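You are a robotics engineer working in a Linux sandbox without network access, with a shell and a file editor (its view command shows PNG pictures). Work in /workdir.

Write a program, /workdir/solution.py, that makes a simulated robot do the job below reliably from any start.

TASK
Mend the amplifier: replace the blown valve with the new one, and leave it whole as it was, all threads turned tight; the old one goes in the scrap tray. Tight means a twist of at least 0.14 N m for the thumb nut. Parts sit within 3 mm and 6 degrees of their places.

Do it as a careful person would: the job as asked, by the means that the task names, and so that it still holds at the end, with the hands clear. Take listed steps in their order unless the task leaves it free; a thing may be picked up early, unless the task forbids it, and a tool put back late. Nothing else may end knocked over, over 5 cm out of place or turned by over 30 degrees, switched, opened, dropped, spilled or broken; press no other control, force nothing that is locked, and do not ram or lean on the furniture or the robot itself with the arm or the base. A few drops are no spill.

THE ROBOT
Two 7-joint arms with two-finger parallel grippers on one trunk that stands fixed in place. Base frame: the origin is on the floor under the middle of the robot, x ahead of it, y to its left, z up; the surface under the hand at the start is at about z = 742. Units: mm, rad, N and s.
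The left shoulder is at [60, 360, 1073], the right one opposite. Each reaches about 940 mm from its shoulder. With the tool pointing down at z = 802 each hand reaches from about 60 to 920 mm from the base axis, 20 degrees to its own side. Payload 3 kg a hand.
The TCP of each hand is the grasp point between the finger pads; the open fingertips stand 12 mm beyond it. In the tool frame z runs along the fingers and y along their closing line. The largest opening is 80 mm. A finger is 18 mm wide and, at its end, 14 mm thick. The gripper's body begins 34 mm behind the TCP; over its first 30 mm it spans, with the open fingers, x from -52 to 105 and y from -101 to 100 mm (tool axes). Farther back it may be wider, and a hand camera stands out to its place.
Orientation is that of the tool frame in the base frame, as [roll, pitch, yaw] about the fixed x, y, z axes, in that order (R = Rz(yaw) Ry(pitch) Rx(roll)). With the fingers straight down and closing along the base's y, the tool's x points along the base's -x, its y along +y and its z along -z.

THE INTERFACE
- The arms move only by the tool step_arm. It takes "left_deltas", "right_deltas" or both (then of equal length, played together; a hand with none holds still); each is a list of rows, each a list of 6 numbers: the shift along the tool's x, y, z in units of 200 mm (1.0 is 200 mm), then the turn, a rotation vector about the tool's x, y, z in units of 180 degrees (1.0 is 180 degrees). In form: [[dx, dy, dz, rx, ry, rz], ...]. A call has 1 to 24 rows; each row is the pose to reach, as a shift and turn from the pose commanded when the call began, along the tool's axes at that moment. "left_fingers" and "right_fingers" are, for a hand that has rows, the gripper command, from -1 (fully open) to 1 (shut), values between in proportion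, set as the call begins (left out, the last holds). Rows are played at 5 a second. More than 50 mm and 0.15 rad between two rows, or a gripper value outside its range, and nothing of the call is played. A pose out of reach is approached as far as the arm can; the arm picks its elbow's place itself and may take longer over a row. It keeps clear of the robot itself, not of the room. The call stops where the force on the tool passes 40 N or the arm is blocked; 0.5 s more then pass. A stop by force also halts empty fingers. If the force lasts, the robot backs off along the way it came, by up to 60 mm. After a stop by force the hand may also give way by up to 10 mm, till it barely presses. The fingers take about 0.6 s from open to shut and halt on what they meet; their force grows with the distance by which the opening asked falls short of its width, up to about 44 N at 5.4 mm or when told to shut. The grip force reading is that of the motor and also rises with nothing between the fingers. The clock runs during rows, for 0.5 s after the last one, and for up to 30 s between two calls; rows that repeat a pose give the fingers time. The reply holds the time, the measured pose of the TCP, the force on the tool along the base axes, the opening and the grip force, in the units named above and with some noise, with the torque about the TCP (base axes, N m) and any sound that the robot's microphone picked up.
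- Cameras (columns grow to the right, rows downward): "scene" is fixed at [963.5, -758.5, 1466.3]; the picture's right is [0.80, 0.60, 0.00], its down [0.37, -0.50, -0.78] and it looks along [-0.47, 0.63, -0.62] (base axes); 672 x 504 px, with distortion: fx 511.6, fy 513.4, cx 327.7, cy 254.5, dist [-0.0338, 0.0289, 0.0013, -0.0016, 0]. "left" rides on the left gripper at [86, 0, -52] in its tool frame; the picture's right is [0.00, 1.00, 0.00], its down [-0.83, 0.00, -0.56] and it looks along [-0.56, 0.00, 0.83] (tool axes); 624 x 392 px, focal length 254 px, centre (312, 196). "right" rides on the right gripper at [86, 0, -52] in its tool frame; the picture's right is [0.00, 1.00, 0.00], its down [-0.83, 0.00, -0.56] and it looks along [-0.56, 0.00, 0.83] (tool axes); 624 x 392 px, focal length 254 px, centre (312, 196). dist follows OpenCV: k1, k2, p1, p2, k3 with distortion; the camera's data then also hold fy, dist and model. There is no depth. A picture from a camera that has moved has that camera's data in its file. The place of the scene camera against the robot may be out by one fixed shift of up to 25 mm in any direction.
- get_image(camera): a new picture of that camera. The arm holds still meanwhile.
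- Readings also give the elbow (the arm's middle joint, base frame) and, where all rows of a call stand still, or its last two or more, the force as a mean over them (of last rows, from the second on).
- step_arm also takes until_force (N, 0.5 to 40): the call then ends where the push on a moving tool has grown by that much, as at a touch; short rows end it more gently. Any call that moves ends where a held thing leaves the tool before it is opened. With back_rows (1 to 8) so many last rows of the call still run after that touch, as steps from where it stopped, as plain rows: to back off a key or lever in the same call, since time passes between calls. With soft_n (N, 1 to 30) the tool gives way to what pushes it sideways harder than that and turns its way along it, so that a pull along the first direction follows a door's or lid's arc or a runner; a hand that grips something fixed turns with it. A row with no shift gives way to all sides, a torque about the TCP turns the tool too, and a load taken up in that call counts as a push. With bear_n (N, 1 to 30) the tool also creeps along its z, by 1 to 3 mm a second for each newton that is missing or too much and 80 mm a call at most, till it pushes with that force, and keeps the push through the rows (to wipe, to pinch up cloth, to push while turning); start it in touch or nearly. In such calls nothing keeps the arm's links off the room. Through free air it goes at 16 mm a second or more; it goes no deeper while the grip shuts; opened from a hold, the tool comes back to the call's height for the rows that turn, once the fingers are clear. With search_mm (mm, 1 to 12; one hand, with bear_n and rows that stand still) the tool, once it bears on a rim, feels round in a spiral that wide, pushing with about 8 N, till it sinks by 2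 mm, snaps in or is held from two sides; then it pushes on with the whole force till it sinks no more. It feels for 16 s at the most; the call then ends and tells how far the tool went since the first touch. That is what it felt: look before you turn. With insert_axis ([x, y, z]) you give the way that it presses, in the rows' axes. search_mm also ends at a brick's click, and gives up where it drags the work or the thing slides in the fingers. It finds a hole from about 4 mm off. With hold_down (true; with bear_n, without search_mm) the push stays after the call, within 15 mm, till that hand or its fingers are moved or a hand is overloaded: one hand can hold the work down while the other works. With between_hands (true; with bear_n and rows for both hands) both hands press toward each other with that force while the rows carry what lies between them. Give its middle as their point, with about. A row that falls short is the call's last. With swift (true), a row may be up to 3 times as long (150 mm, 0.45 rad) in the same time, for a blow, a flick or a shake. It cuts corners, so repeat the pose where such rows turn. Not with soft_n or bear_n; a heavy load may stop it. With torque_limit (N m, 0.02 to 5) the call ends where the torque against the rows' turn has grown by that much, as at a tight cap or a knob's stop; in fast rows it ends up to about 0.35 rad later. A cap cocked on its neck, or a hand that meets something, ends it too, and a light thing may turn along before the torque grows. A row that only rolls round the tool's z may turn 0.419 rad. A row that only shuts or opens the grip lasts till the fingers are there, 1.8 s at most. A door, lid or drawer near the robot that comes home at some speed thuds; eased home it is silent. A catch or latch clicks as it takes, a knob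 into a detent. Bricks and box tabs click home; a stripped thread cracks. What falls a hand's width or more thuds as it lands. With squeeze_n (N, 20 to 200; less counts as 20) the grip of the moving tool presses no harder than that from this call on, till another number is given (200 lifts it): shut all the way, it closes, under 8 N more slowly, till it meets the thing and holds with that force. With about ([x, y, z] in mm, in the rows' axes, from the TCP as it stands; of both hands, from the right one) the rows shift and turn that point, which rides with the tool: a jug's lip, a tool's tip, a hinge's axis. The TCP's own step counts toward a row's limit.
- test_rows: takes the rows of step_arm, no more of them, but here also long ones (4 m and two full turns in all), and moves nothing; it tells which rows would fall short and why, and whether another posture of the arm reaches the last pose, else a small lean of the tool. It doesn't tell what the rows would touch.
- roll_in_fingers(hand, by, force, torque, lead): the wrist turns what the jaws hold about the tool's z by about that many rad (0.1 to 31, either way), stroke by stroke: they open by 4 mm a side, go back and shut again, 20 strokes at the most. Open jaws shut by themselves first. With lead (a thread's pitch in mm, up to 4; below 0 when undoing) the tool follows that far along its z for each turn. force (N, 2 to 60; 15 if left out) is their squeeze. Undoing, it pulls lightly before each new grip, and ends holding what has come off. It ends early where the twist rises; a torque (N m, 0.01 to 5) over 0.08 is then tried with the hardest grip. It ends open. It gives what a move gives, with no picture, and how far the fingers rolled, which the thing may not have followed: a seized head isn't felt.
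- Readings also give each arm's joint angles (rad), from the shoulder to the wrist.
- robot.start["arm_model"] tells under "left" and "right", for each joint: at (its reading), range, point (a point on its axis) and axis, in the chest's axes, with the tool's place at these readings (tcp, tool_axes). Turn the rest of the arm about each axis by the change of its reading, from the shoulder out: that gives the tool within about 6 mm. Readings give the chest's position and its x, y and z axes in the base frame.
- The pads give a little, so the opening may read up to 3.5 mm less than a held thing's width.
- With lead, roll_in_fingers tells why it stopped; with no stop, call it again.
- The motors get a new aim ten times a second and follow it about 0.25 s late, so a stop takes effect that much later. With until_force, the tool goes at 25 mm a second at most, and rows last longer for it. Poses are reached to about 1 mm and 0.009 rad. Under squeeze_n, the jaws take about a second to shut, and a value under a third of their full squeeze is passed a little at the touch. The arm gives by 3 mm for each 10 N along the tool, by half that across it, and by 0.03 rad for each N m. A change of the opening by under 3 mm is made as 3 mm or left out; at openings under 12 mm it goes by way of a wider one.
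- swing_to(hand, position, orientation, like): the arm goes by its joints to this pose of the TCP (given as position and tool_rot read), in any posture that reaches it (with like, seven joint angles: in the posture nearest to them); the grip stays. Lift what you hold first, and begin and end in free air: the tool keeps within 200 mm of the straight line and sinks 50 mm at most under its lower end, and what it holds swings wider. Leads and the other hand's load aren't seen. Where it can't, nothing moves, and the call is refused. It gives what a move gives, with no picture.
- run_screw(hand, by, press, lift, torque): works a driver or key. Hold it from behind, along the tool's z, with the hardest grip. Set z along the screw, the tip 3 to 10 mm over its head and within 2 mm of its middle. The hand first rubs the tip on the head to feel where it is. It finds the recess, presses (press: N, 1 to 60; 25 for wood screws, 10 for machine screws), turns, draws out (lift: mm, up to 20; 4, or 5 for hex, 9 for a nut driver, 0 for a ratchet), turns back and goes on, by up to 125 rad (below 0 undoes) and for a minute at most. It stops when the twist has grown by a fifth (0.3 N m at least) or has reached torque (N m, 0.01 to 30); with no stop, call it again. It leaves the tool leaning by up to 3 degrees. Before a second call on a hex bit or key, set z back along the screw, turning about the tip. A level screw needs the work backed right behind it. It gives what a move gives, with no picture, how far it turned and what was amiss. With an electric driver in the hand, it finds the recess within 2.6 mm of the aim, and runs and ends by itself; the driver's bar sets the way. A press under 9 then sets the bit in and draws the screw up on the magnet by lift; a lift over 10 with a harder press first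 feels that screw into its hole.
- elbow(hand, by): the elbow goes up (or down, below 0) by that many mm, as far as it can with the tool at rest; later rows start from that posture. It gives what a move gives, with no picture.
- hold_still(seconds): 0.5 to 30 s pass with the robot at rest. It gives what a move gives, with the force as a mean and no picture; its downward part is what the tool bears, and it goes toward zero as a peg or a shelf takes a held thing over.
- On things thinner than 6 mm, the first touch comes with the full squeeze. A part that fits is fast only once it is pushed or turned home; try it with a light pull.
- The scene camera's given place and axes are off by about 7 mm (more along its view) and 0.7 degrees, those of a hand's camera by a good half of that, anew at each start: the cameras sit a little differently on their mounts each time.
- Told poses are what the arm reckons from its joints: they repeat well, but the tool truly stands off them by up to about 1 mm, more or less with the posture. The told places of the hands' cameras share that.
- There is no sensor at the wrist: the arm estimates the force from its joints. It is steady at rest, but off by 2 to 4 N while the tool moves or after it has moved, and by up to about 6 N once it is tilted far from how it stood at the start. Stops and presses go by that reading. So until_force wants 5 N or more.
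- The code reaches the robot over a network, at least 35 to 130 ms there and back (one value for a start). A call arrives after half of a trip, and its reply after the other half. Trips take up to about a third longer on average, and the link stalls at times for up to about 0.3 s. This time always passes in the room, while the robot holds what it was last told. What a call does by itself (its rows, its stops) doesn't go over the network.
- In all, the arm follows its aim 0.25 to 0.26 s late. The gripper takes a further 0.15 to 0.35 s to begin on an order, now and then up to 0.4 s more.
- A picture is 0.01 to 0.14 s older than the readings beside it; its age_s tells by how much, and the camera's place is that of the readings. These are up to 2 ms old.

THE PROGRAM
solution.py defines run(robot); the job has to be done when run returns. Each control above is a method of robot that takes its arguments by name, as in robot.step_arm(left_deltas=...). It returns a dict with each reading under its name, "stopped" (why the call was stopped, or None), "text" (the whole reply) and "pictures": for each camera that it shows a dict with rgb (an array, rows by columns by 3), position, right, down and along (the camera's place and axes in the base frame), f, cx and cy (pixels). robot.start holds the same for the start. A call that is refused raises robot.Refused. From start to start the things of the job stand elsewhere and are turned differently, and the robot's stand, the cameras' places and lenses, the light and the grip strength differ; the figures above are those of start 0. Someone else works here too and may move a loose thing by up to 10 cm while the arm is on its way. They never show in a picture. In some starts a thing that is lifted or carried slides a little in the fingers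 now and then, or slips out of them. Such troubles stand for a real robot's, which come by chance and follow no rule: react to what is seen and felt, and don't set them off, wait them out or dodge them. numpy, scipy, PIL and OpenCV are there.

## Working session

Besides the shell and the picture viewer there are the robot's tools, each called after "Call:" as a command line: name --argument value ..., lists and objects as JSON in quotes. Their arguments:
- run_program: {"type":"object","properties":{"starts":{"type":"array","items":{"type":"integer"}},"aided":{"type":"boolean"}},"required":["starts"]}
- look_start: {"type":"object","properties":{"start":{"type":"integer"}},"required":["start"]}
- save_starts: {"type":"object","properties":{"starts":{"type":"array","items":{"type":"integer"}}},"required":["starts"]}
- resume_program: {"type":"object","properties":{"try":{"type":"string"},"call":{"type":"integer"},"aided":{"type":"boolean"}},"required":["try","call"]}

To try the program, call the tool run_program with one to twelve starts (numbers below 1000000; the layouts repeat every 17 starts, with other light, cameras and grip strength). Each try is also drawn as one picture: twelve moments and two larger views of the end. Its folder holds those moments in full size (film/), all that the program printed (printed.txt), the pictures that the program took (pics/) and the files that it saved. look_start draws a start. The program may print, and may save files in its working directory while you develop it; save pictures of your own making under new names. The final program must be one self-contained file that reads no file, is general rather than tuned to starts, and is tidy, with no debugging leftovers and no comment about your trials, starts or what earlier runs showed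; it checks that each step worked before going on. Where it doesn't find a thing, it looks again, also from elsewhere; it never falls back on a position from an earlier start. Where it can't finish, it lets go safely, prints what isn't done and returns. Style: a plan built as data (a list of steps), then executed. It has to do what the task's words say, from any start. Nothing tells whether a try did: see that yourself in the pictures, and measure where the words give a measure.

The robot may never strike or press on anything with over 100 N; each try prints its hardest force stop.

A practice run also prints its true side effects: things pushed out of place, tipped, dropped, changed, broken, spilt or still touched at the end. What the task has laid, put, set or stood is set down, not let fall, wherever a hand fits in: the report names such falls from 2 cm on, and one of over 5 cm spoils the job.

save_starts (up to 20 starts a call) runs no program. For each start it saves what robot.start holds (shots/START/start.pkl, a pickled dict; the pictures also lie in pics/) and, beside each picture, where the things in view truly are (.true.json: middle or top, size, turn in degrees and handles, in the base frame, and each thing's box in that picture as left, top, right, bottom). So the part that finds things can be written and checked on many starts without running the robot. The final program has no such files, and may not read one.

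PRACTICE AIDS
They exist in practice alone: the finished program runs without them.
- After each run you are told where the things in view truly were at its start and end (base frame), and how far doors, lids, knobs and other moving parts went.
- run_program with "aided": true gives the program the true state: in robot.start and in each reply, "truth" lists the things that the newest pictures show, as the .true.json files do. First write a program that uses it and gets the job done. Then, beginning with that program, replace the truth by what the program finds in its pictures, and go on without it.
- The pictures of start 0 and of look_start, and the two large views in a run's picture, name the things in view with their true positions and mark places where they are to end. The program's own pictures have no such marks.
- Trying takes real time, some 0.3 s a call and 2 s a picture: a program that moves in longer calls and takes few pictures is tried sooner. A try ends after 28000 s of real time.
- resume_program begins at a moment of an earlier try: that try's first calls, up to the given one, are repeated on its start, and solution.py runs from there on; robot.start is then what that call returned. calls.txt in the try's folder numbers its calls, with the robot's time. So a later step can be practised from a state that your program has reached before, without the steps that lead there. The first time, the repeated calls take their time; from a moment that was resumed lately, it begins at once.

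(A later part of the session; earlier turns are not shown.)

Call:
run_program --starts '[0,3,5,8,9,10,12,13,14,15,16,19]' --aided true

```text
start 0: the program ran to its end; ended at 1233 s after 722 calls; force stops 0; side effects: none; picture: runs/019_start0/film.png
truly, at the start (base frame, mm): valve amplifier middle [765.0, 165.0, 817.0], turned -59.0 degrees; valve cage middle [798.0, 124.0, 856.0], turned -59.0 degrees; new valve middle [465.0, -335.0, 765.0], turned -154.0 degrees; thumb nut middle [766.0, 177.0, 893.0], turned -59.0 degrees; thumb nut middle [830.0, 71.0, 893.0], turned -59.0 degrees; blown valve middle [798.0, 124.0, 842.0], turned -59.0 degrees; scrap tray top [523.0, -465.0, 754.0], turned 107.0 degrees; finger guard middle [566.0, 229.0, 755.0], turned -90.0 degrees; plywood job board middle [469.0, -378.0, 754.0], turned -94.0 degrees; guard rest middle [567.0, 230.0, 747.0], turned -90.0 degrees; polish bottle middle [370.0, -80.0, 792.0], turned -90.0 degrees; tailpiece middle [457.0, 155.0, 747.0], turned -90.0 degrees; scrap tray middle [523.0, -465.0, 762.0], turned 107.0 degrees; pickup ring middle [447.0, 221.0, 744.0], turned -90.0 degrees; pickup ring middle [447.0, 297.0, 744.0], turned -90.0 degrees; leaflet middle [799.0, -380.0, 873.0], turned -90.0 degrees
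truly, at the end (base frame, mm): valve amplifier middle [763.0, 164.0, 817.0], turned -60.0 degrees; valve cage middle [796.0, 122.0, 856.0], turned -59.0 degrees; new valve middle [795.0, 122.0, 842.0], turned -59.0 degrees; thumb nut middle [764.0, 176.0, 893.0], turned -52.0 degrees; thumb nut middle [827.0, 69.0, 893.0], turned -9.0 degrees; blown valve middle [527.0, -463.0, 769.0], turned 24.0 degrees; scrap tray top [523.0, -465.0, 754.0], turned 107.0 degrees; scrap tray middle [523.0, -465.0, 762.0], turned 107.0 degrees; plywood job board middle [469.0, -378.0, 754.0], turned -94.0 degrees; pickup ring middle [447.0, 297.0, 744.0], turned -90.0 degrees; covered pickup middle [335.0, 221.0, 753.0], turned -90.0 degrees; pickup ring middle [447.0, 221.0, 744.0], turned -90.0 degrees
Trouble while I tried to start the far thumb nut: the left hand lost what it held.
The amplifier is mended.

start 3: the program ran to its end; ended at 1196 s after 772 calls; force stops 0; side effects: none; picture: runs/019_start3/film.png
truly, at the start (base frame, mm): valve amplifier middle [793.0, 145.0, 817.0], turned -116.0 degrees; valve cage middle [777.0, 95.0, 856.0], turned -116.0 degrees; new valve middle [416.0, -618.0, 762.0], turned -40.0 degrees; thumb nut middle [804.0, 151.0, 893.0], turned -116.0 degrees; thumb nut middle [751.0, 39.0, 893.0], turned -116.0 degrees; blown valve middle [777.0, 95.0, 842.0], turned -116.0 degrees; scrap tray top [461.0, -254.0, 754.0], turned -2.0 degrees; scrap tray middle [461.0, -254.0, 762.0], turned -2.0 degrees; leaflet middle [799.0, -380.0, 873.0], turned -90.0 degrees; plywood job board middle [422.0, -378.0, 754.0], turned -90.0 degrees; finger guard middle [566.0, 228.0, 755.0], turned -90.0 degrees; guard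 rest middle [567.0, 230.0, 747.0], turned -90.0 degrees; polish bottle middle [370.0, -80.0, 792.0], turned -90.0 degrees; pickup ring middle [447.0, 221.0, 744.0], turned -90.0 degrees; pickup ring middle [447.0, 297.0, 744.0], turned -90.0 degrees; tailpiece middle [457.0, 155.0, 747.0], turned -90.0 degrees
truly, at the end (base frame, mm): valve amplifier middle [793.0, 144.0, 817.0], turned -116.0 degrees; valve cage middle [778.0, 95.0, 856.0], turned -116.0 degrees; new valve middle [778.0, 94.0, 842.0], turned -119.0 degrees; thumb nut middle [804.0, 150.0, 893.0], turned -85.0 degrees; thumb nut middle [750.0, 39.0, 893.0], turned -97.0 degrees; blown valve middle [465.0, -259.0, 769.0], turned -85.0 degrees; scrap tray top [461.0, -254.0, 754.0], turned -2.0 degrees; plywood job board middle [422.0, -378.0, 754.0], turned -90.0 degrees; pickup ring middle [447.0, 297.0, 744.0], turned -90.0 degrees; scrap tray middle [461.0, -254.0, 762.0], turned -2.0 degrees; covered pickup middle [335.0, 221.0, 753.0], turned -90.0 degrees; pickup ring middle [447.0, 221.0, 744.0], turned -90.0 degrees
The amplifier is mended.

start 5: the program ran to its end; ended at 540 s after 357 calls; force stops 0; side effects: none; picture: runs/019_start5/film.png
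truly, at the start (base frame, mm): valve amplifier middle [747.0, 50.0, 817.0], turned -111.0 degrees; valve cage middle [735.0, -1.0, 856.0], turned -111.0 degrees; new valve middle [627.0, -413.0, 758.0], turned -179.0 degrees; thumb nut middle [758.0, 57.0, 893.0], turned -111.0 degrees; thumb nut middle [712.0, -58.0, 893.0], turned -111.0 degrees; blown valve middle [735.0, -1.0, 842.0], turned -111.0 degrees; scrap tray top [376.0, -387.0, 754.0], turned 40.0 degrees; plywood job board middle [455.0, -382.0, 754.0], turned -99.0 degrees; scrap tray middle [376.0, -387.0, 762.0], turned 40.0 degrees; tailpiece middle [457.0, 155.0, 747.0], turned -90.0 degrees; polish bottle middle [370.0, -80.0, 792.0], turned -90.0 degrees; finger guard middle [566.0, 229.0, 755.0], turned -90.0 degrees; leaflet middle [799.0, -380.0, 873.0], turned -90.0 degrees; pickup ring middle [447.0, 221.0, 744.0], turned -90.0 degrees; guard rest middle [567.0, 230.0, 747.0], turned -90.0 degrees; orange duster middle [520.0, -18.0, 762.0], its own corners [[569.0, 14.0, 741.0], [595.0, -58.0, 743.0], [475.0, 12.0, 771.0], [455.0, 55.0, 741.0]], 20% lying open
truly, at the end (base frame, mm): valve amplifier middle [745.0, 51.0, 817.0], turned -112.0 degrees; valve cage middle [666.0, 253.0, 788.0], turned -10.0 degrees; new valve middle [627.0, -413.0, 758.0], turned -179.0 degrees; thumb nut middle [541.0, 108.0, 746.0], turned -140.0 degrees; thumb nut middle [612.0, 82.0, 746.0], turned -170.0 degrees; blown valve middle [382.0, -391.0, 769.0], turned -45.0 degrees; scrap tray top [376.0, -387.0, 754.0], turned 40.0 degrees; leaflet middle [799.0, -380.0, 873.0], turned -90.0 degrees; plywood job board middle [455.0, -382.0, 754.0], turned -99.0 degrees; finger guard middle [566.0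, 229.0, 755.0], turned -90.0 degrees; pickup ring middle [447.0, 221.0, 744.0], turned -90.0 degrees; guard rest middle [567.0, 230.0, 747.0], turned -90.0 degrees; pickup ring middle [447.0, 297.0, 744.0], turned -90.0 degrees; tailpiece middle [457.0, 155.0, 747.0], turned -90.0 degrees; covered pickup middle [335.0, 221.0, 753.0], turned -90.0 degrees; scrap tray middle [376.0, -387.0, 762.0], turned 40.0 degrees
Trouble while I tried to fit the new valve: the valve lies too close to a leaflet.
Trouble while I tried to fit the new valve: the valve lies too close to a leaflet.
Trouble while I tried to fit the new valve: the valve lies too close to a leaflet.
Trouble while I tried to fit the new valve: the valve lies too close to a leaflet.
Stopped. Not done: fit the new valve; put the cage back; start the near thumb nut; screw the near thumb nut tight; start

start 8: the program ran to its end; ended at 1522 s after 899 calls; force stops 0; side effects: none; picture: runs/019_start8/film.png
truly, at the start (base frame, mm): valve amplifier middle [779.0, 173.0, 817.0], turned -63.0 degrees; valve cage middle [809.0, 130.0, 856.0], turned -63.0 degrees; new valve middle [489.0, -305.0, 765.0], turned -145.0 degrees; thumb nut middle [781.0, 185.0, 893.0], turned -63.0 degrees; thumb nut middle [838.0, 75.0, 893.0], turned -63.0 degrees; blown valve middle [809.0, 130.0, 842.0], turned -63.0 degrees; scrap tray top [574.0, -144.0, 751.0], turned -95.0 degrees; leaflet middle [799.0, -280.0, 873.0], turned -90.0 degrees; finger guard middle [566.0, 328.0, 755.0], turned -90.0 degrees; guard rest middle [567.0, 330.0, 747.0], turned -90.0 degrees; scrap tray middle [575.0, -144.0, 759.0], turned -95.0 degrees; pickup ring middle [447.0, 321.0, 744.0], turned -90.0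 degrees; tailpiece middle [457.0, 255.0, 747.0], turned -90.0 degrees; pickup ring middle [447.0, 397.0, 744.0], turned -90.0 degrees; plywood job board middle [433.0, -284.0, 754.0], turned -93.0 degrees; orange duster middle [520.0, 82.0, 762.0], its own corners [[569.0, 114.0, 741.0], [595.0, 42.0, 743.0], [475.0, 112.0, 771.0], [455.0, 155.0, 741.0]], 20% lying open
truly, at the end (base frame, mm): valve amplifier middle [779.0, 172.0, 817.0], turned -63.0 degrees; valve cage middle [808.0, 130.0, 856.0], turned -64.0 degrees; new valve middle [809.0, 129.0, 842.0], turned -63.0 degrees; thumb nut middle [781.0, 184.0, 893.0], turned -49.0 degrees; thumb nut middle [837.0, 74.0, 893.0], turned -12.0 degrees; blown valve middle [600.0, -146.0, 763.0], turned -6.0 degrees; scrap tray top [574.0, -144.0, 751.0], turned -95.0 degrees; pickup ring middle [447.0, 397.0, 744.0], turned -90.0 degrees; covered pickup middle [335.0, 321.0, 753.0], turned -90.0 degrees; pickup ring middle [447.0, 321.0, 744.0], turned -90.0 degrees; plywood job board middle [433.0, -284.0, 754.0], turned -93.0 degrees; maple caddy middle [435.0, -658.0, 753.0], turned -90.0 degrees; bridge middle [335.0, 260.0, 746.0], turned -90.0 degrees; finger guard middle [566.0, 328.0, 755.0], turned -90.0 degrees; tailpiece middle [457.0, 255.0, 747.0], turned -90.0 degrees; guard rest middle [567.0, 330.0, 747.0], turned -90.0 degrees
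Trouble while I tried to fit the new valve: the right hand lost what it held.
The amplifier is mended.

start 9: the program ran to its end; ended at 1517 s after 1008 calls; force stops 0; side effects: none; picture: runs/019_start9/film.png
truly, at the start (base frame, mm): valve amplifier middle [777.0, -51.0, 817.0], turned -79.0 degrees; valve cage middle [794.0, -101.0, 856.0], turned -79.0 degrees; new valve middle [473.0, -523.0, 765.0], turned 81.0 degrees; thumb nut middle [782.0, -40.0, 893.0], turned -79.0 degrees; thumb nut middle [805.0, -162.0, 893.0], turned -79.0 degrees; blown valve middle [794.0, -101.0, 842.0], turned -79.0 degrees; scrap tray top [460.0, -653.0, 754.0], turned -162.0 degrees; polish bottle middle [420.0, -230.0, 792.0], turned -90.0 degrees; fret oil bottle middle [351.0, -230.0, 783.0], turned -90.0 degrees; finger guard middle [616.0, 79.0, 755.0], turned -90.0 degrees; guard rest middle [617.0, 80.0, 747.0], turned -90.0 degrees; pick tin middle [428.0, -155.0, 770.0], turned -90.0 degrees; plywood job board middle [559.0, -535.0, 754.0], turned -84.0 degrees; pickup ring middle [497.0, 147.0, 744.0], turned -90.0 degrees; orange duster middle [570.0, -168.0, 762.0], its own corners [[619.0, -136.0, 741.0], [645.0, -208.0, 743.0], [525.0, -138.0, 771.0], [505.0, -95.0, 741.0]], 20% lying open; pickup ring middle [497.0, 71.0, 744.0], turned -90.0 degrees
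truly, at the end (base frame, mm): valve amplifier middle [774.0, -53.0, 817.0], turned -80.0 degrees; valve cage middle [789.0, -103.0, 856.0], turned -80.0 degrees; new valve middle [790.0, -103.0, 842.0], turned -80.0 degrees; thumb nut middle [779.0, -42.0, 893.0], turned -82.0 degrees; thumb nut middle [801.0, -164.0, 893.0], turned -55.0 degrees; blown valve middle [440.0, -635.0, 767.0], turned -70.0 degrees; scrap tray top [460.0, -653.0, 754.0], turned -162.0 degrees; scrap tray middle [460.0, -653.0, 761.0], turned -162.0 degrees; polish bottle middle [420.0, -230.0, 792.0], turned -90.0 degrees; plywood job board middle [559.0, -535.0, 754.0], turned -84.0 degrees; fret oil bottle middle [351.0, -230.0, 783.0], turned -90.0 degrees
Trouble while I tried to put the cage back: the cage's strap does not go over the posts.
The amplifier is mended.

start 10: the program ran to its end; ended at 602 s after 410 calls; force stops 0; side effects: none; picture: runs/019_start10/film.png
truly, at the start (base frame, mm): valve amplifier middle [740.0, 276.0, 817.0], turned -67.0 degrees; valve cage middle [766.0, 231.0, 856.0], turned -67.0 degrees; new valve middle [398.0, -292.0, 765.0], turned 57.0 degrees; thumb nut middle [742.0, 288.0, 893.0], turned -67.0 degrees; thumb nut middle [790.0, 174.0, 893.0], turned -67.0 degrees; blown valve middle [766.0, 231.0, 842.0], turned -67.0 degrees; scrap tray top [359.0, -142.0, 754.0], turned -136.0 degrees; scrap tray middle [359.0, -142.0, 762.0], turned -136.0 degrees; polish bottle middle [370.0, 120.0, 792.0], turned -90.0 degrees; pick tin middle [378.0, 195.0, 770.0], turned -90.0 degrees; plywood job board middle [428.0, -168.0, 754.0], turned -87.0 degrees; tailpiece middle [457.0, 355.0, 747.0], turned -90.0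 degrees; fret oil bottle middle [301.0, 120.0, 783.0], turned -90.0 degrees; orange duster middle [520.0, 182.0, 762.0], its own corners [[569.0, 214.0, 741.0], [595.0, 142.0, 743.0], [475.0, 212.0, 771.0], [455.0, 255.0, 741.0]], 20% lying open; wax jar middle [301.0, 195.0, 765.0], turned -90.0 degrees; bridge middle [335.0, 360.0, 746.0], turned -90.0 degrees
truly, at the end (base frame, mm): valve amplifier middle [740.0, 276.0, 817.0], turned -67.0 degrees; valve cage middle [530.0, 317.0, 788.0], turned 24.0 degrees; new valve middle [398.0, -292.0, 766.0], turned 57.0 degrees; thumb nut middle [639.0, 46.0, 748.0], turned -105.0 degrees; thumb nut middle [629.0, 118.0, 746.0], turned -100.0 degrees; blown valve middle [365.0, -142.0, 770.0], turned -37.0 degrees; scrap tray top [359.0, -142.0, 754.0], turned -136.0 degrees; plywood job board middle [428.0, -168.0, 754.0], turned -87.0 degrees; scrap tray middle [359.0, -142.0, 762.0], turned -136.0 degrees; orange duster middle [520.0, 182.0, 762.0], its own corners [[569.0, 214.0, 741.0], [595.0, 142.0, 743.0], [475.0, 212.0, 771.0], [455.0, 255.0, 741.0]], 20% lying open; pick tin middle [378.0, 195.0, 770.0], turned -90.0 degrees; maple caddy middle [435.0, -558.0, 753.0], turned -90.0 degrees; tailpiece middle [457.0, 355.0, 747.0], turned -90.0 degrees; polish bottle middle [370.0, 120.0, 792.0], turned -90.0 degrees; finger guard middle [566.0, 428.0, 755.0], turned -90.0 degrees; wax jar middle [301.0, 195.0, 765.0], turned -90.0 degrees
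Trouble while I tried to fit the new valve: the fingers have no room beside the new valve.
Trouble while I tried to fit the new valve: the fingers have no room beside the new valve.
Trouble while I tried to fit the new valve: the fingers have no room beside the new valve.
Trouble while I tried to fit the new valve: the fingers have no room beside the new valve.
Stopped. Not done: fit the new valve; put the cage back; start the near thumb nut; screw the near thumb nut tight; start

start 12: the program ran to its end; ended at 1146 s after 729 calls; force stops 0; side effects: none; picture: runs/019_start12/film.png
truly, at the start (base frame, mm): valve amplifier middle [716.0, -4.0, 817.0], turned -87.0 degrees; valve cage middle [725.0, -55.0, 856.0], turned -87.0 degrees; new valve middle [362.0, -706.0, 765.0], turned -126.0 degrees; thumb nut middle [722.0, 7.0, 893.0], turned -87.0 degrees; thumb nut middle [728.0, -117.0, 893.0], turned -87.0 degrees; blown valve middle [725.0, -55.0, 842.0], turned -87.0 degrees; scrap tray top [571.0, -536.0, 753.0], turned 14.0 degrees; plywood job board middle [451.0, -489.0, 754.0], turned -88.0 degrees; scrap tray middle [572.0, -536.0, 761.0], turned 14.0 degrees; finger guard middle [566.0, 128.0, 755.0], turned -90.0 degrees; leaflet middle [799.0, -480.0, 873.0], turned -90.0 degrees; guard rest middle [567.0, 130.0, 747.0], turned -90.0 degrees
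truly, at the end (base frame, mm): valve amplifier middle [715.0, -4.0, 817.0], turned -88.0 degrees; valve cage middle [724.0, -55.0, 856.0], turned -88.0 degrees; new valve middle [724.0, -56.0, 842.0], turned -88.0 degrees; thumb nut middle [721.0, 6.0, 893.0], turned -44.0 degrees; thumb nut middle [726.0, -118.0, 893.0], turned -71.0 degrees; blown valve middle [581.0, -558.0, 767.0], turned 103.0 degrees; scrap tray top [571.0, -536.0, 753.0], turned 14.0 degrees; plywood job board middle [451.0, -489.0, 754.0], turned -88.0 degrees; scrap tray middle [572.0, -536.0, 761.0], turned 14.0 degrees; polish bottle middle [370.0, -180.0, 792.0], turned -90.0 degrees; fret oil bottle middle [301.0, -180.0, 783.0], turned -90.0 degrees
The amplifier is mended.

start 13: the program ran to its end; ended at 1123 s after 724 calls; force stops 0; side effects: none; picture: runs/019_start13/film.png
truly, at the start (base frame, mm): valve amplifier middle [770.0, -71.0, 817.0], turned -130.0 degrees; valve cage middle [742.0, -115.0, 856.0], turned -130.0 degrees; new valve middle [558.0, -619.0, 765.0], turned 179.0 degrees; thumb nut middle [782.0, -68.0, 893.0], turned -130.0 degrees; thumb nut middle [702.0, -163.0, 893.0], turned -130.0 degrees; blown valve middle [742.0, -115.0, 842.0], turned -130.0 degrees; scrap tray top [407.0, -638.0, 754.0], turned -33.0 degrees; polish bottle middle [370.0, -280.0, 792.0], turned -90.0 degrees; fret oil bottle middle [301.0, -280.0, 783.0], turned -90.0 degrees; pick tin middle [378.0, -205.0, 770.0], turned -90.0 degrees; wax jar middle [301.0, -205.0, 765.0], turned -90.0 degrees; orange duster middle [520.0, -218.0, 762.0], its own corners [[569.0, -186.0, 741.0], [595.0, -258.0, 743.0], [475.0, -188.0, 771.0], [455.0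, -145.0, 741.0]], 20% lying open; plywood job board middle [497.0, -583.0, 754.0], turned -86.0 degrees
truly, at the end (base frame, mm): valve amplifier middle [769.0, -72.0, 817.0], turned -130.0 degrees; valve cage middle [741.0, -116.0, 856.0], turned -130.0 degrees; new valve middle [741.0, -116.0, 842.0], turned -130.0 degrees; thumb nut middle [781.0, -69.0, 893.0], turned -122.0 degrees; thumb nut middle [701.0, -163.0, 893.0], turned -127.0 degrees; blown valve middle [412.0, -634.0, 769.0], turned -116.0 degrees; scrap tray top [407.0, -638.0, 754.0], turned -33.0 degrees; polish bottle middle [370.0, -280.0, 792.0], turned -90.0 degrees; fret oil bottle middle [301.0, -280.0, 783.0], turned -90.0 degrees; scrap tray middle [407.0, -638.0, 762.0], turned -33.0 degrees; plywood job board middle [497.0, -583.0, 754.0], turned -86.0 degrees; pick tin middle [378.0, -205.0, 770.0], turned -90.0 degrees; wax jar middle [301.0, -205.0, 765.0], turned -90.0 degrees; orange duster middle [520.0, -218.0, 762.0], its own corners [[569.0, -186.0, 741.0], [595.0, -258.0, 743.0], [475.0, -188.0, 771.0], [455.0, -145.0, 741.0]], 19% lying open
The amplifier is mended.

start 14: the program ran to its end; ended at 254 s after 187 calls; force stops 0; side effects: none; picture: runs/019_start14/film.png
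truly, at the start (base frame, mm): valve amplifier middle [747.0, -21.0, 817.0], turned -94.0 degrees; valve cage middle [750.0, -73.0, 856.0], turned -94.0 degrees; new valve middle [371.0, -578.0, 765.0], turned -114.0 degrees; thumb nut middle [755.0, -11.0, 893.0], turned -94.0 degrees; thumb nut middle [746.0, -135.0, 893.0], turned -94.0 degrees; blown valve middle [750.0, -73.0, 842.0], turned -94.0 degrees; scrap tray top [542.0, -398.0, 754.0], turned 39.0 degrees; polish bottle middle [420.0, -230.0, 792.0], turned -90.0 degrees; fret oil bottle middle [351.0, -230.0, 783.0], turned -90.0 degrees; pick tin middle [428.0, -155.0, 770.0], turned -90.0 degrees; finger guard middle [616.0, 78.0, 755.0], turned -90.0 degrees; wax jar middle [351.0, -155.0, 765.0], turned -90.0 degrees; guard rest middle [617.0, 80.0, 747.0], turned -90.0 degrees; pickup ring middle [497.0, 71.0, 744.0], turned -90.0 degrees; orange duster middle [570.0, -168.0, 762.0], its own corners [[619.0, -136.0, 741.0], [645.0, -208.0, 743.0], [525.0, -138.0, 771.0], [505.0, -95.0, 741.0]], 20% lying open; pickup ring middle [497.0, 147.0, 744.0], turned -90.0 degrees
truly, at the end (base frame, mm): valve amplifier middle [747.0, -21.0, 817.0], turned -94.0 degrees; valve cage middle [750.0, -73.0, 856.0], turned -94.0 degrees; new valve middle [371.0, -578.0, 765.0], turned -114.0 degrees; thumb nut middle [431.0, 28.0, 750.0], turned -157.0 degrees; thumb nut middle [746.0, -135.0, 893.0], turned -94.0 degrees; blown valve middle [750.0, -73.0, 842.0], turned -94.0 degrees; scrap tray top [542.0, -398.0, 754.0], turned 39.0 degrees; orange duster middle [570.0, -168.0, 762.0], its own corners [[619.0, -136.0, 741.0], [645.0, -208.0, 743.0], [525.0, -138.0, 771.0], [505.0, -95.0, 741.0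]], 20% lying open; finger guard middle [616.0, 78.0, 755.0], turned -90.0 degrees; guard rest middle [617.0, 80.0, 747.0], turned -90.0 degrees; tailpiece middle [507.0, 5.0, 747.0], turned -90.0 degrees; leaflet middle [849.0, -530.0, 873.0], turned -90.0 degrees; pick tin middle [428.0, -155.0, 770.0], turned -90.0 degrees; scrap tray middle [542.0, -398.0, 762.0], turned 39.0 degrees; pickup ring middle [494.0, 76.0, 744.0], turned -90.0 degrees; polish bottle middle [420.0, -230.0, 792.0], turned -90.0 degrees
Trouble while I tried to put the far thumb nut aside: the right hand lost what it held.
Trouble while I tried to put the far thumb nut aside: the thumb nut is not where it was.
Trouble while I tried to put the far thumb nut aside: the thumb nut is not where it was.
Trouble while I tried to put the far thumb nut aside: the thumb nut is not where it was.
Stopped. Not done: put the far thumb nut aside; unscrew the near thumb nut; put the near thumb nut aside; put the cage a

start 15: the program ran to its end; ended at 245 s after 200 calls; force stops 0; side effects: none; picture: runs/019_start15/film.png
truly, at the start (base frame, mm): valve amplifier middle [722.0, 250.0, 817.0], turned -87.0 degrees; valve cage middle [732.0, 199.0, 856.0], turned -87.0 degrees; new valve middle [457.0, -120.0, 765.0], turned -53.0 degrees; thumb nut middle [728.0, 261.0, 893.0], turned -87.0 degrees; thumb nut middle [736.0, 137.0, 893.0], turned -87.0 degrees; blown valve middle [732.0, 199.0, 842.0], turned -87.0 degrees; scrap tray top [513.0, -221.0, 754.0], turned -175.0 degrees; leaflet middle [799.0, -180.0, 873.0], turned -90.0 degrees; tailpiece middle [457.0, 355.0, 747.0], turned -90.0 degrees; pick tin middle [378.0, 195.0, 770.0], turned -90.0 degrees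; bridge middle [335.0, 360.0, 746.0], turned -90.0 degrees; covered pickup middle [335.0, 421.0, 753.0], turned -90.0 degrees; pickup ring middle [447.0, 421.0, 744.0], turned -90.0 degrees; scrap tray middle [513.0, -221.0, 762.0], turned -175.0 degrees; wax jar middle [301.0, 195.0, 765.0], turned -90.0 degrees; polish bottle middle [370.0, 120.0, 792.0], turned -90.0 degrees
truly, at the end (base frame, mm): valve amplifier middle [722.0, 250.0, 817.0], turned -87.0 degrees; valve cage middle [732.0, 199.0, 856.0], turned -87.0 degrees; new valve middle [457.0, -120.0, 765.0], turned -53.0 degrees; thumb nut middle [728.0, 260.0, 893.0], turned -87.0 degrees; thumb nut middle [941.0, 267.0, 750.0], turned 24.0 degrees; blown valve middle [732.0, 199.0, 842.0], turned -87.0 degrees; scrap tray top [513.0, -221.0, 754.0], turned -175.0 degrees; orange duster middle [520.0, 182.0, 762.0], its own corners [[569.0, 214.0, 741.0], [595.0, 142.0, 743.0], [475.0, 212.0, 771.0], [455.0, 255.0, 741.0]], 20% lying open; polish bottle middle [370.0, 120.0, 792.0], turned -90.0 degrees; pick tin middle [378.0, 195.0, 770.0], turned -90.0 degrees; fret oil bottle middle [301.0, 120.0, 783.0], turned -90.0 degrees; maple caddy middle [435.0, -558.0, 753.0], turned -90.0 degrees; wax jar middle [301.0, 195.0, 765.0], turned -90.0 degrees; tailpiece middle [457.0, 355.0, 747.0], turned -90.0 degrees; finger guard middle [566.0, 429.0, 755.0], turned -90.0 degrees; guard rest middle [567.0, 430.0, 747.0], turned -90.0 degrees
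Trouble while I tried to put the far thumb nut aside: the left hand lost what it held.
Trouble while I tried to put the far thumb nut aside: I cannot find the thumb nut.
Trouble while I tried to put the far thumb nut aside: I cannot find the thumb nut.
Trouble while I tried to put the far thumb nut aside: I cannot find the thumb nut.
Stopped. Not done: put the far thumb nut aside; unscrew the near thumb nut; put the near thumb nut aside; put the cage a

start 16: the program ran to its end; ended at 1288 s after 767 calls; force stops 0; side effects: none; picture: runs/019_start16/film.png
truly, at the start (base frame, mm): valve amplifier middle [815.0, 308.0, 817.0], turned -44.0 degrees; valve cage middle [858.0, 277.0, 856.0], turned -44.0 degrees; new valve middle [438.0, -82.0, 765.0], turned -119.0 degrees; thumb nut middle [813.0, 320.0, 893.0], turned -44.0 degrees; thumb nut middle [902.0, 235.0, 893.0], turned -44.0 degrees; blown valve middle [858.0, 277.0, 842.0], turned -44.0 degrees; scrap tray top [412.0, -253.0, 754.0], turned 83.0 degrees; leaflet middle [849.0, -230.0, 873.0], turned -90.0 degrees; pickup ring middle [497.0, 447.0, 744.0], turned -90.0 degrees; finger guard middle [616.0, 379.0, 755.0], turned -90.0 degrees; pickup ring middle [497.0, 371.0, 744.0], turned -90.0 degrees; guard rest middle [617.0, 380.0, 747.0], turned -90.0 degrees; plywood job board middle [486.0, -235.0, 754.0], turned -84.0 degrees
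truly, at the end (base frame, mm): valve amplifier middle [815.0, 308.0, 817.0], turned -44.0 degrees; valve cage middle [857.0, 277.0, 856.0], turned -44.0 degrees; new valve middle [857.0, 277.0, 842.0], turned -44.0 degrees; thumb nut middle [812.0, 320.0, 893.0], turned -1.0 degrees; thumb nut middle [901.0, 233.0, 893.0], turned -118.0 degrees; blown valve middle [407.0, -247.0, 769.0], turned 166.0 degrees; scrap tray top [412.0, -253.0, 754.0], turned 83.0 degrees; covered pickup middle [385.0, 371.0, 753.0], turned -90.0 degrees; pickup ring middle [497.0, 447.0, 744.0], turned -90.0 degrees; pickup ring middle [497.0, 371.0, 744.0], turned -90.0 degrees; bridge middle [385.0, 310.0, 746.0], turned -90.0 degrees; maple caddy middle [485.0, -608.0, 753.0], turned -90.0 degrees; scrap tray middle [412.0, -253.0, 762.0], turned 83.0 degrees; tailpiece middle [507.0, 305.0, 747.0], turned -90.0 degrees; finger guard middle [616.0, 379.0, 755.0], turned -90.0 degrees; plywood job board middle [486.0, -235.0, 754.0], turned -84.0 degrees
The amplifier is mended.

start 19: the program ran to its end; ended at 1001 s after 621 calls; force stops 0; side effects: none; picture: runs/019_start19/film.png
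truly, at the start (base frame, mm): valve amplifier middle [754.0, 33.0, 817.0], turned -125.0 degrees; valve cage middle [730.0, -13.0, 856.0], turned -125.0 degrees; new valve middle [419.0, -395.0, 765.0], turned -30.0 degrees; thumb nut middle [765.0, 38.0, 893.0], turned -125.0 degrees; thumb nut middle [695.0, -64.0, 893.0], turned -125.0 degrees; blown valve middle [730.0, -13.0, 842.0], turned -125.0 degrees; scrap tray top [575.0, -537.0, 752.0], turned -9.0 degrees; plywood job board middle [455.0, -475.0, 754.0], turned -91.0 degrees; finger guard middle [566.0, 128.0, 755.0], turned -90.0 degrees; polish bottle middle [370.0, -180.0, 792.0], turned -90.0 degrees; scrap tray middle [576.0, -537.0, 760.0], turned -9.0 degrees; guard rest middle [567.0, 130.0, 747.0], turned -90.0 degrees; leaflet middle [799.0, -480.0, 873.0], turned -90.0 degrees; orange duster middle [520.0, -118.0, 762.0], its own corners [[569.0, -86.0, 741.0], [595.0, -158.0, 743.0], [475.0, -88.0, 771.0], [455.0, -45.0, 741.0]], 20% lying open; fret oil bottle middle [301.0, -180.0, 783.0], turned -90.0 degrees; pick tin middle [378.0, -105.0, 770.0], turned -90.0 degrees
truly, at the end (base frame, mm): valve amplifier middle [753.0, 33.0, 817.0], turned -125.0 degrees; valve cage middle [729.0, -14.0, 856.0], turned -125.0 degrees; new valve middle [730.0, -14.0, 842.0], turned -125.0 degrees; thumb nut middle [764.0, 37.0, 893.0], turned -46.0 degrees; thumb nut middle [693.0, -64.0, 893.0], turned -74.0 degrees; blown valve middle [586.0, -534.0, 766.0], turned 57.0 degrees; scrap tray top [575.0, -537.0, 752.0], turned -9.0 degrees; plywood job board middle [455.0, -475.0, 754.0], turned -91.0 degrees; scrap tray middle [576.0, -537.0, 760.0], turned -9.0 degrees; polish bottle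 middle [370.0, -180.0, 792.0], turned -90.0 degrees; fret oil bottle middle [301.0, -180.0, 783.0], turned -90.0 degrees
The amplifier is mended.
```

```bash
cd /workdir && ls && wc -l src/*.py && cat mk.sh
```

```text
dev
mk.sh
pics
runs
shots
solution.py
src
start0
summ.py
summ2.py
v
   99 src/a_base.py
  437 src/b_see.py
  213 src/c_arm.py
  697 src/d_job.py
   78 src/dbg.py
   17 src/dbg_watch.py
 1541 total
#!/bin/bash
# usage: mk.sh [dbg]
cd /workdir
python - "$@" <<'PY'
import sys,glob
s='\n\n'.join(open(f).read().rstrip('\n')+'\n' for f in sorted(glob.glob('src/[a-z]_*.py')))
if len(sys.argv)>1:
    d=open('src/dbg.py').read().replace("exec(open('/workdir/src/dbg_watch.py').read()) if False else None\n#WATCH",open('src/dbg_watch.py').read())
    s+=d
    for f in sys.argv[2:]: s+='\n'+open(f).read()
open('solution.py','w').write(s)
compile(s,'solution.py','exec')
PY
```

```bash
cd /workdir && cat src/a_base.py && cat src/c_arm.py
```

```text
"""Replace the blown valve of the amplifier and put the amplifier together again.

Units are mm, rad, N and s in the robot's base frame. The steps of the job are listed in PLAN at the end of the file.
"""
import math
import re
from collections import namedtuple

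import cv2
import numpy as np
from scipy.ndimage import map_coordinates
from scipy.optimize import least_squares
from scipy.spatial.transform import Rotation

X, Y, Z = np.eye(3)
FLAT = np.array([1.0, 1.0, 0.0])

# Heights of the working surfaces, and one that clears the other things on the bench.
TABLE, MAT, BOARD, TALLEST = 740.0, 742.0, 750.0, 855.0

# The amplifier. Its frame lies under the socket, with x along the cage's strap and the front towards -y.
CHASSIS, STRAP, NUT_TOP, CAGE_TOP = 795.5, 887.0, 900.0, 904.0
CHASSIS_MIDDLE, CHASSIS_HALF = np.array([-52.0, 0.0]), np.array([140.0, 70.0])
POST = 62.0
KEY_MARK = np.array([0.0, -32.8, CHASSIS])

# The loose parts. Places on a valve are measured along it from the tip of its spigot.
NUT_HEIGHT, CAGE_HEIGHT, VALVE_LENGTH = 13.0, 96.0, 89.0
BASE_RADIUS, GLASS_RADIUS, BASE_FROM, BASE_TO = 16.0, 14.5, 14.0, 34.0
SEATED = 797.0
TRAY_SIZE = np.array([120.0, 85.0, 24.0])


class Trouble(Exception):
    """A step did not work, and could not be put right."""


# ---------------------------------------------------------------------------------------------------- geometry

def turn(vector):
    return Rotation.from_rotvec(vector).as_matrix()


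def turn_of(matrix):
    return Rotation.from_matrix(matrix).as_rotvec()


def norm(vector):
    return np.linalg.norm(vector, axis=-1)


def unit(vector):
    return np.asarray(vector, float) / max(np.linalg.norm(vector), 1e-9)


def wrap(angle):
    return (angle + math.pi) % math.tau - math.pi


def heading(angle):
    return np.array([math.cos(angle), math.sin(angle), 0.0])


def bearing(vector):
    return math.atan2(vector[1], vector[0])


def level(point, z):
    return np.asarray(point, float) * FLAT + Z * z


def down(yaw, lean=0.0):
    """Tool axes with the fingers down and the camera looking towards yaw; a lean takes the wrist to the camera's side."""
    return turn(Z * yaw) @ turn(-Y * lean) @ np.diag([-1.0, 1.0, -1.0])


def grid(centre, half, cell, yaw=0.0):
    """Level points round a centre; the first index runs along yaw."""
    a, b = (np.arange(-round(h / cell), round(h / cell) + 1) * cell for h in np.broadcast_to(half, 2))
    return centre + a[:, None, None] * heading(yaw) + b[None, :, None] * heading(yaw + math.pi / 2)


def ramp(value, zero, one):
    return np.clip((value - zero) / (one - zero), 0, 1).astype(np.float32)


class Place:
    """Where a thing stands and how it is turned about the vertical."""

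    def __init__(self, point, yaw=0.0):
        self.point, self.yaw = np.asarray(point, float), float(yaw)

    def __call__(self, local):
        return self.point + np.asarray(local, float) @ turn(Z * self.yaw).T

    def local(self, point):
        return (np.asarray(point, float) - self.point) @ turn(Z * self.yaw)


# ---------------------------------------------------------------------------------------------------- the arms

CLEAR = 1000.0  # at this height of the TCP, whatever it carries passes over the amplifier
LEAFLETS = 700.0  # beyond this x, tall things stand beside the amplifier
MEETING = np.array([500.0, 0.0, 1030.0])  # where a valve's middle is when it changes hands


class Dropped(Trouble):
    """What the hand held has left it."""


class Blocked(Trouble):
    """The hand met something on its way."""


class Arm:
    """One arm with its gripper and camera. point and axes are the pose that it was last told to take."""

    def __init__(self, robot, name):
        start, model = robot.start, robot.start["arm_model"][name]
        self.robot, self.name, self.side = robot, name, 1 if name == "left" else -1
        self.reply = start
        self.point, self.axes = self.measured()
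        self.shoulder = np.array(start["chest position"]) + np.array(model["point"][1]) @ np.array(start["chest axes"])
        self.roll_range = model["range"][6]
        self.held = None  # the width of the part that it carries
        self.gain = 1.0
        self.pads = self.fit_pads(start["pictures"][name])
        self.fix = self.pads.fix

    def reading(self, name):
        return self.reply[f"{self.name}_{name}"]

    def measured(self):
        return np.array(self.reading("position"), float), Rotation.from_euler("xyz", self.reading("tool_rot")).as_matrix()

    def yaw(self):
        return bearing(-self.axes[:, 0])

    def points_down(self):
        return self.axes[2, 2] < -0.7

    def heard(self, sound):
        return any("heard" in line and sound in line for line in self.reply["text"].splitlines())

    def fit_pads(self, picture):
        point, axes = self.measured()
        turned = {key: np.asarray(picture[key]) @ axes for key in ("right", "down", "along")}
        return PadFit(dict(picture, position=(picture["position"] - point) @ axes, **turned))

    def look(self):
        self.rest()
        return View(self.robot.get_image(camera=self.name)["pictures"][self.name], self.fix, self.gain)

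    def rest(self, seconds=0.6):
        self.reply = self.robot.hold_still(seconds=seconds)
        self.check_hold()

    # -- what the arm can reach

    def azimuth(self, point):
        return bearing(point - self.shoulder)

    def reaches(self, point, axes, margin=4.0):
        """Whether the wrist, 207 mm behind the TCP and 88 mm aside, comes within the arm's length of the shoulder."""
        way = self.shoulder - point + 207 * axes[:, 2]
        along = way @ axes[:, 2]
        return math.hypot(along, norm(way - along * axes[:, 2]) - 88) <= 719.4 - margin

    def drawn_in(self, point, axes, margin=4.0):
        while not self.reaches(point, axes, margin):
            point = point - heading(self.azimuth(point))
        return point

    def roll_room(self, point, yaw):
        """How far the last joint is from its nearer stop with the fingers down at this yaw."""
        low, high = self.roll_range
        return (high - low) / 2 - abs(wrap(self.side * (yaw - self.azimuth(point)) - (low + high) / 2))

    def nearest_yaw(self, point, yaw):
        """The yaw nearest to this one that the last joint allows."""
        return next(yaw + more for more in sorted(np.linspace(-0.6, 0.6, 61), key=abs)
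                    if self.roll_room(point, yaw + more) > 0.08)

    # -- moves

    def play(self, poses, opening=None, **options):
        """Go through the poses. Gives True if a touch that was asked for ended the move."""
        for first in range(0, len(poses), 24):
            part = poses[first:first + 24]
            rows = [np.r_[(point - self.point) @ self.axes / 200, turn_of(self.axes.T @ axes) / math.pi].tolist()
                    for point, axes in part]
            if opening is not None:
                options[f"{self.name}_fingers"] = 1 - opening / 40
            self.reply = self.robot.step_arm(**{f"{self.name}_deltas": rows}, **options)
            stopped = self.reply["stopped"]
            touched = bool(stopped) and "row's line" in stopped
            if touched:
                point, axes = part[min(int(re.search(r"row (\d+)", stopped).group(1)), len(part)) - 1]
                way = point - self.point
                share = np.clip((self.measured()[0] - self.point) @ way / max(way @ way, 1e-9), 0, 1)
                self.point, self.axes = self.point + way * share, self.axes @ turn(turn_of(self.axes.T @ axes) * share)
            else:
                self.point, self.axes = self.measured() if stopped else part[-1]
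            self.check_hold(stopped)
            if touched or (stopped and "until_force" in options):
                return True
            if stopped:
                raise Blocked(f"the {self.name} hand was {stopped}")
        return False

    def check_hold(self, stopped=None):
        if self.held and (self.reading("grip_width") < self.held - 6 or "left the tool" in (stopped or "")):
            self.held = None
            raise Dropped(f"the {self.name} hand lost what it held")

    def move(self, point, axes=None, pace=40.0, **options):
        """Go in a straight line, pace mm a row, rolling the way that the last joint allows."""
        axes = self.axes if axes is None else axes
        normal = np.cross(self.axes[:, 2], axes[:, 2])
        tilt = unit(normal) * math.atan2(norm(normal), self.axes[:, 2] @ axes[:, 2])
        roll = turn_of((turn(tilt) @ self.axes).T @ axes)[2]
        if abs(roll) > 0.5:
            joint = self.reading("joint angles")[6] - self.side * (roll + self.azimuth(point) - self.azimuth(self.point))
            roll += self.side * math.tau * round((joint - np.mean(self.roll_range)) / math.tau)
        only_rolls = norm(point - self.point) < 1 and norm(tilt) < 1e-3
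        count = math.ceil(max(1e-6, norm(point - self.point) / pace,
                              math.hypot(norm(tilt), roll) / (0.33 if only_rolls else 0.13)))
        shares = np.arange(1, count + 1) / count
        return self.play([(self.point + (point - self.point) * t, turn(tilt * t) @ self.axes @ turn(Z * roll * t))
                          for t in shares], **options)

    def shift(self, way, pace=10.0, **options):
        return self.move(self.point + way, pace=pace, **options)

    def feel(self, way, force=6.0):
        """Shift slowly until something pushes back. Gives whether it did."""
        return self.shift(way, pace=max(2.0, norm(way) / 24), until_force=force)

    def lower(self, z, force=6.0):
        """Go straight down till something bears the tool, at most a little past z. Gives how far above z it ends."""
        for again in (True, False):
            self.feel(Z * (z - 7 - self.point[2]), force)
            above = self.measured()[0][2] - z
            if above < 3 or not again:
                return above
            self.shift(Z * 3)

    def rise(self, z, pace=12.0):
        """Go straight up as far as the arm's length allows, and inwards from there."""
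        heights = np.linspace(self.point[2], z, math.ceil(abs(z - self.point[2]) / pace) + 2)[1:]
        self.play([(self.drawn_in(level(self.point, height), self.axes, 1.0), self.axes) for height in heights])

    def settle(self, point, axes=None, pace=25.0):
        """Go to point, in free air, and take out what the arm falls short of it by."""
        self.move(point, axes, pace)
        for _ in range(3):
            self.rest()
            off = point - self.measured()[0]
            if norm(off * FLAT) < 0.35 or norm(off) > 5:
                return
            self.shift(off)

    def travel(self, point, axes):
        """Rise, cross the bench and come down, with the fingers pointing down all the way."""
        pace = 30.0 if self.held else 45.0
        if norm((point - self.point) * FLAT) > 150 or turn_of(self.axes.T @ axes) @ turn_of(self.axes.T @ axes) > 0.1:
            high = max(CLEAR, point[2], self.point[2])
            start, end = self.drawn_in(level(self.point, high), self.axes), self.drawn_in(level(point, high), axes)
            stops = [start]
            if abs(start[1] - end[1]) > 150:
                stops += [stop - X * (stop[0] - LEAFLETS) for stop in (start, end) if stop[0] > LEAFLETS + 30]
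            for stop in stops:
                if norm(stop - self.point) > 1:
                    self.move(stop, pace=pace)
            self.move(end, axes, pace)
        self.move(point, axes, pace)

    def withdraw(self):
        """Go to the arm's own side, high up and out of the other arm's way."""
        home = np.array([380.0, 470.0 * self.side, 1100.0])
        if self.points_down():
            self.travel(home, down(0.0))
        else:
            self.move(home, down(0.0))

    # -- the gripper

    def open(self, opening):
        self.held = None
        self.play([(self.point, self.axes)], opening)

    def grip(self, width, force):
        """Shut the fingers. Gives whether they hold something of about this width."""
        self.play([(self.point, self.axes)], 0, squeeze_n=force)
        return width - 3.5 < self.reading("grip_width") < width + 1.5

    def take(self, width, force):
        """Grip a part that is to be carried; from now on each move checks that it is still there."""
        if not self.grip(width, force):
            raise Trouble(f"the {self.name} hand closed on nothing that it should hold")
        self.held = width

    def back_off(self):
        """Get clear after a trouble, the way that the fingers went in."""
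        if not self.held:
            self.open(min(max(self.reading("grip_width") + 14, 40), 80))
        if self.points_down() and self.point[2] < CLEAR:
            self.rise(min(self.point[2] + 100, CLEAR))
        elif not self.held and norm(self.point - MEETING) < 60:
            self.shift(-70 * self.axes[:, 2], 20.0)
```

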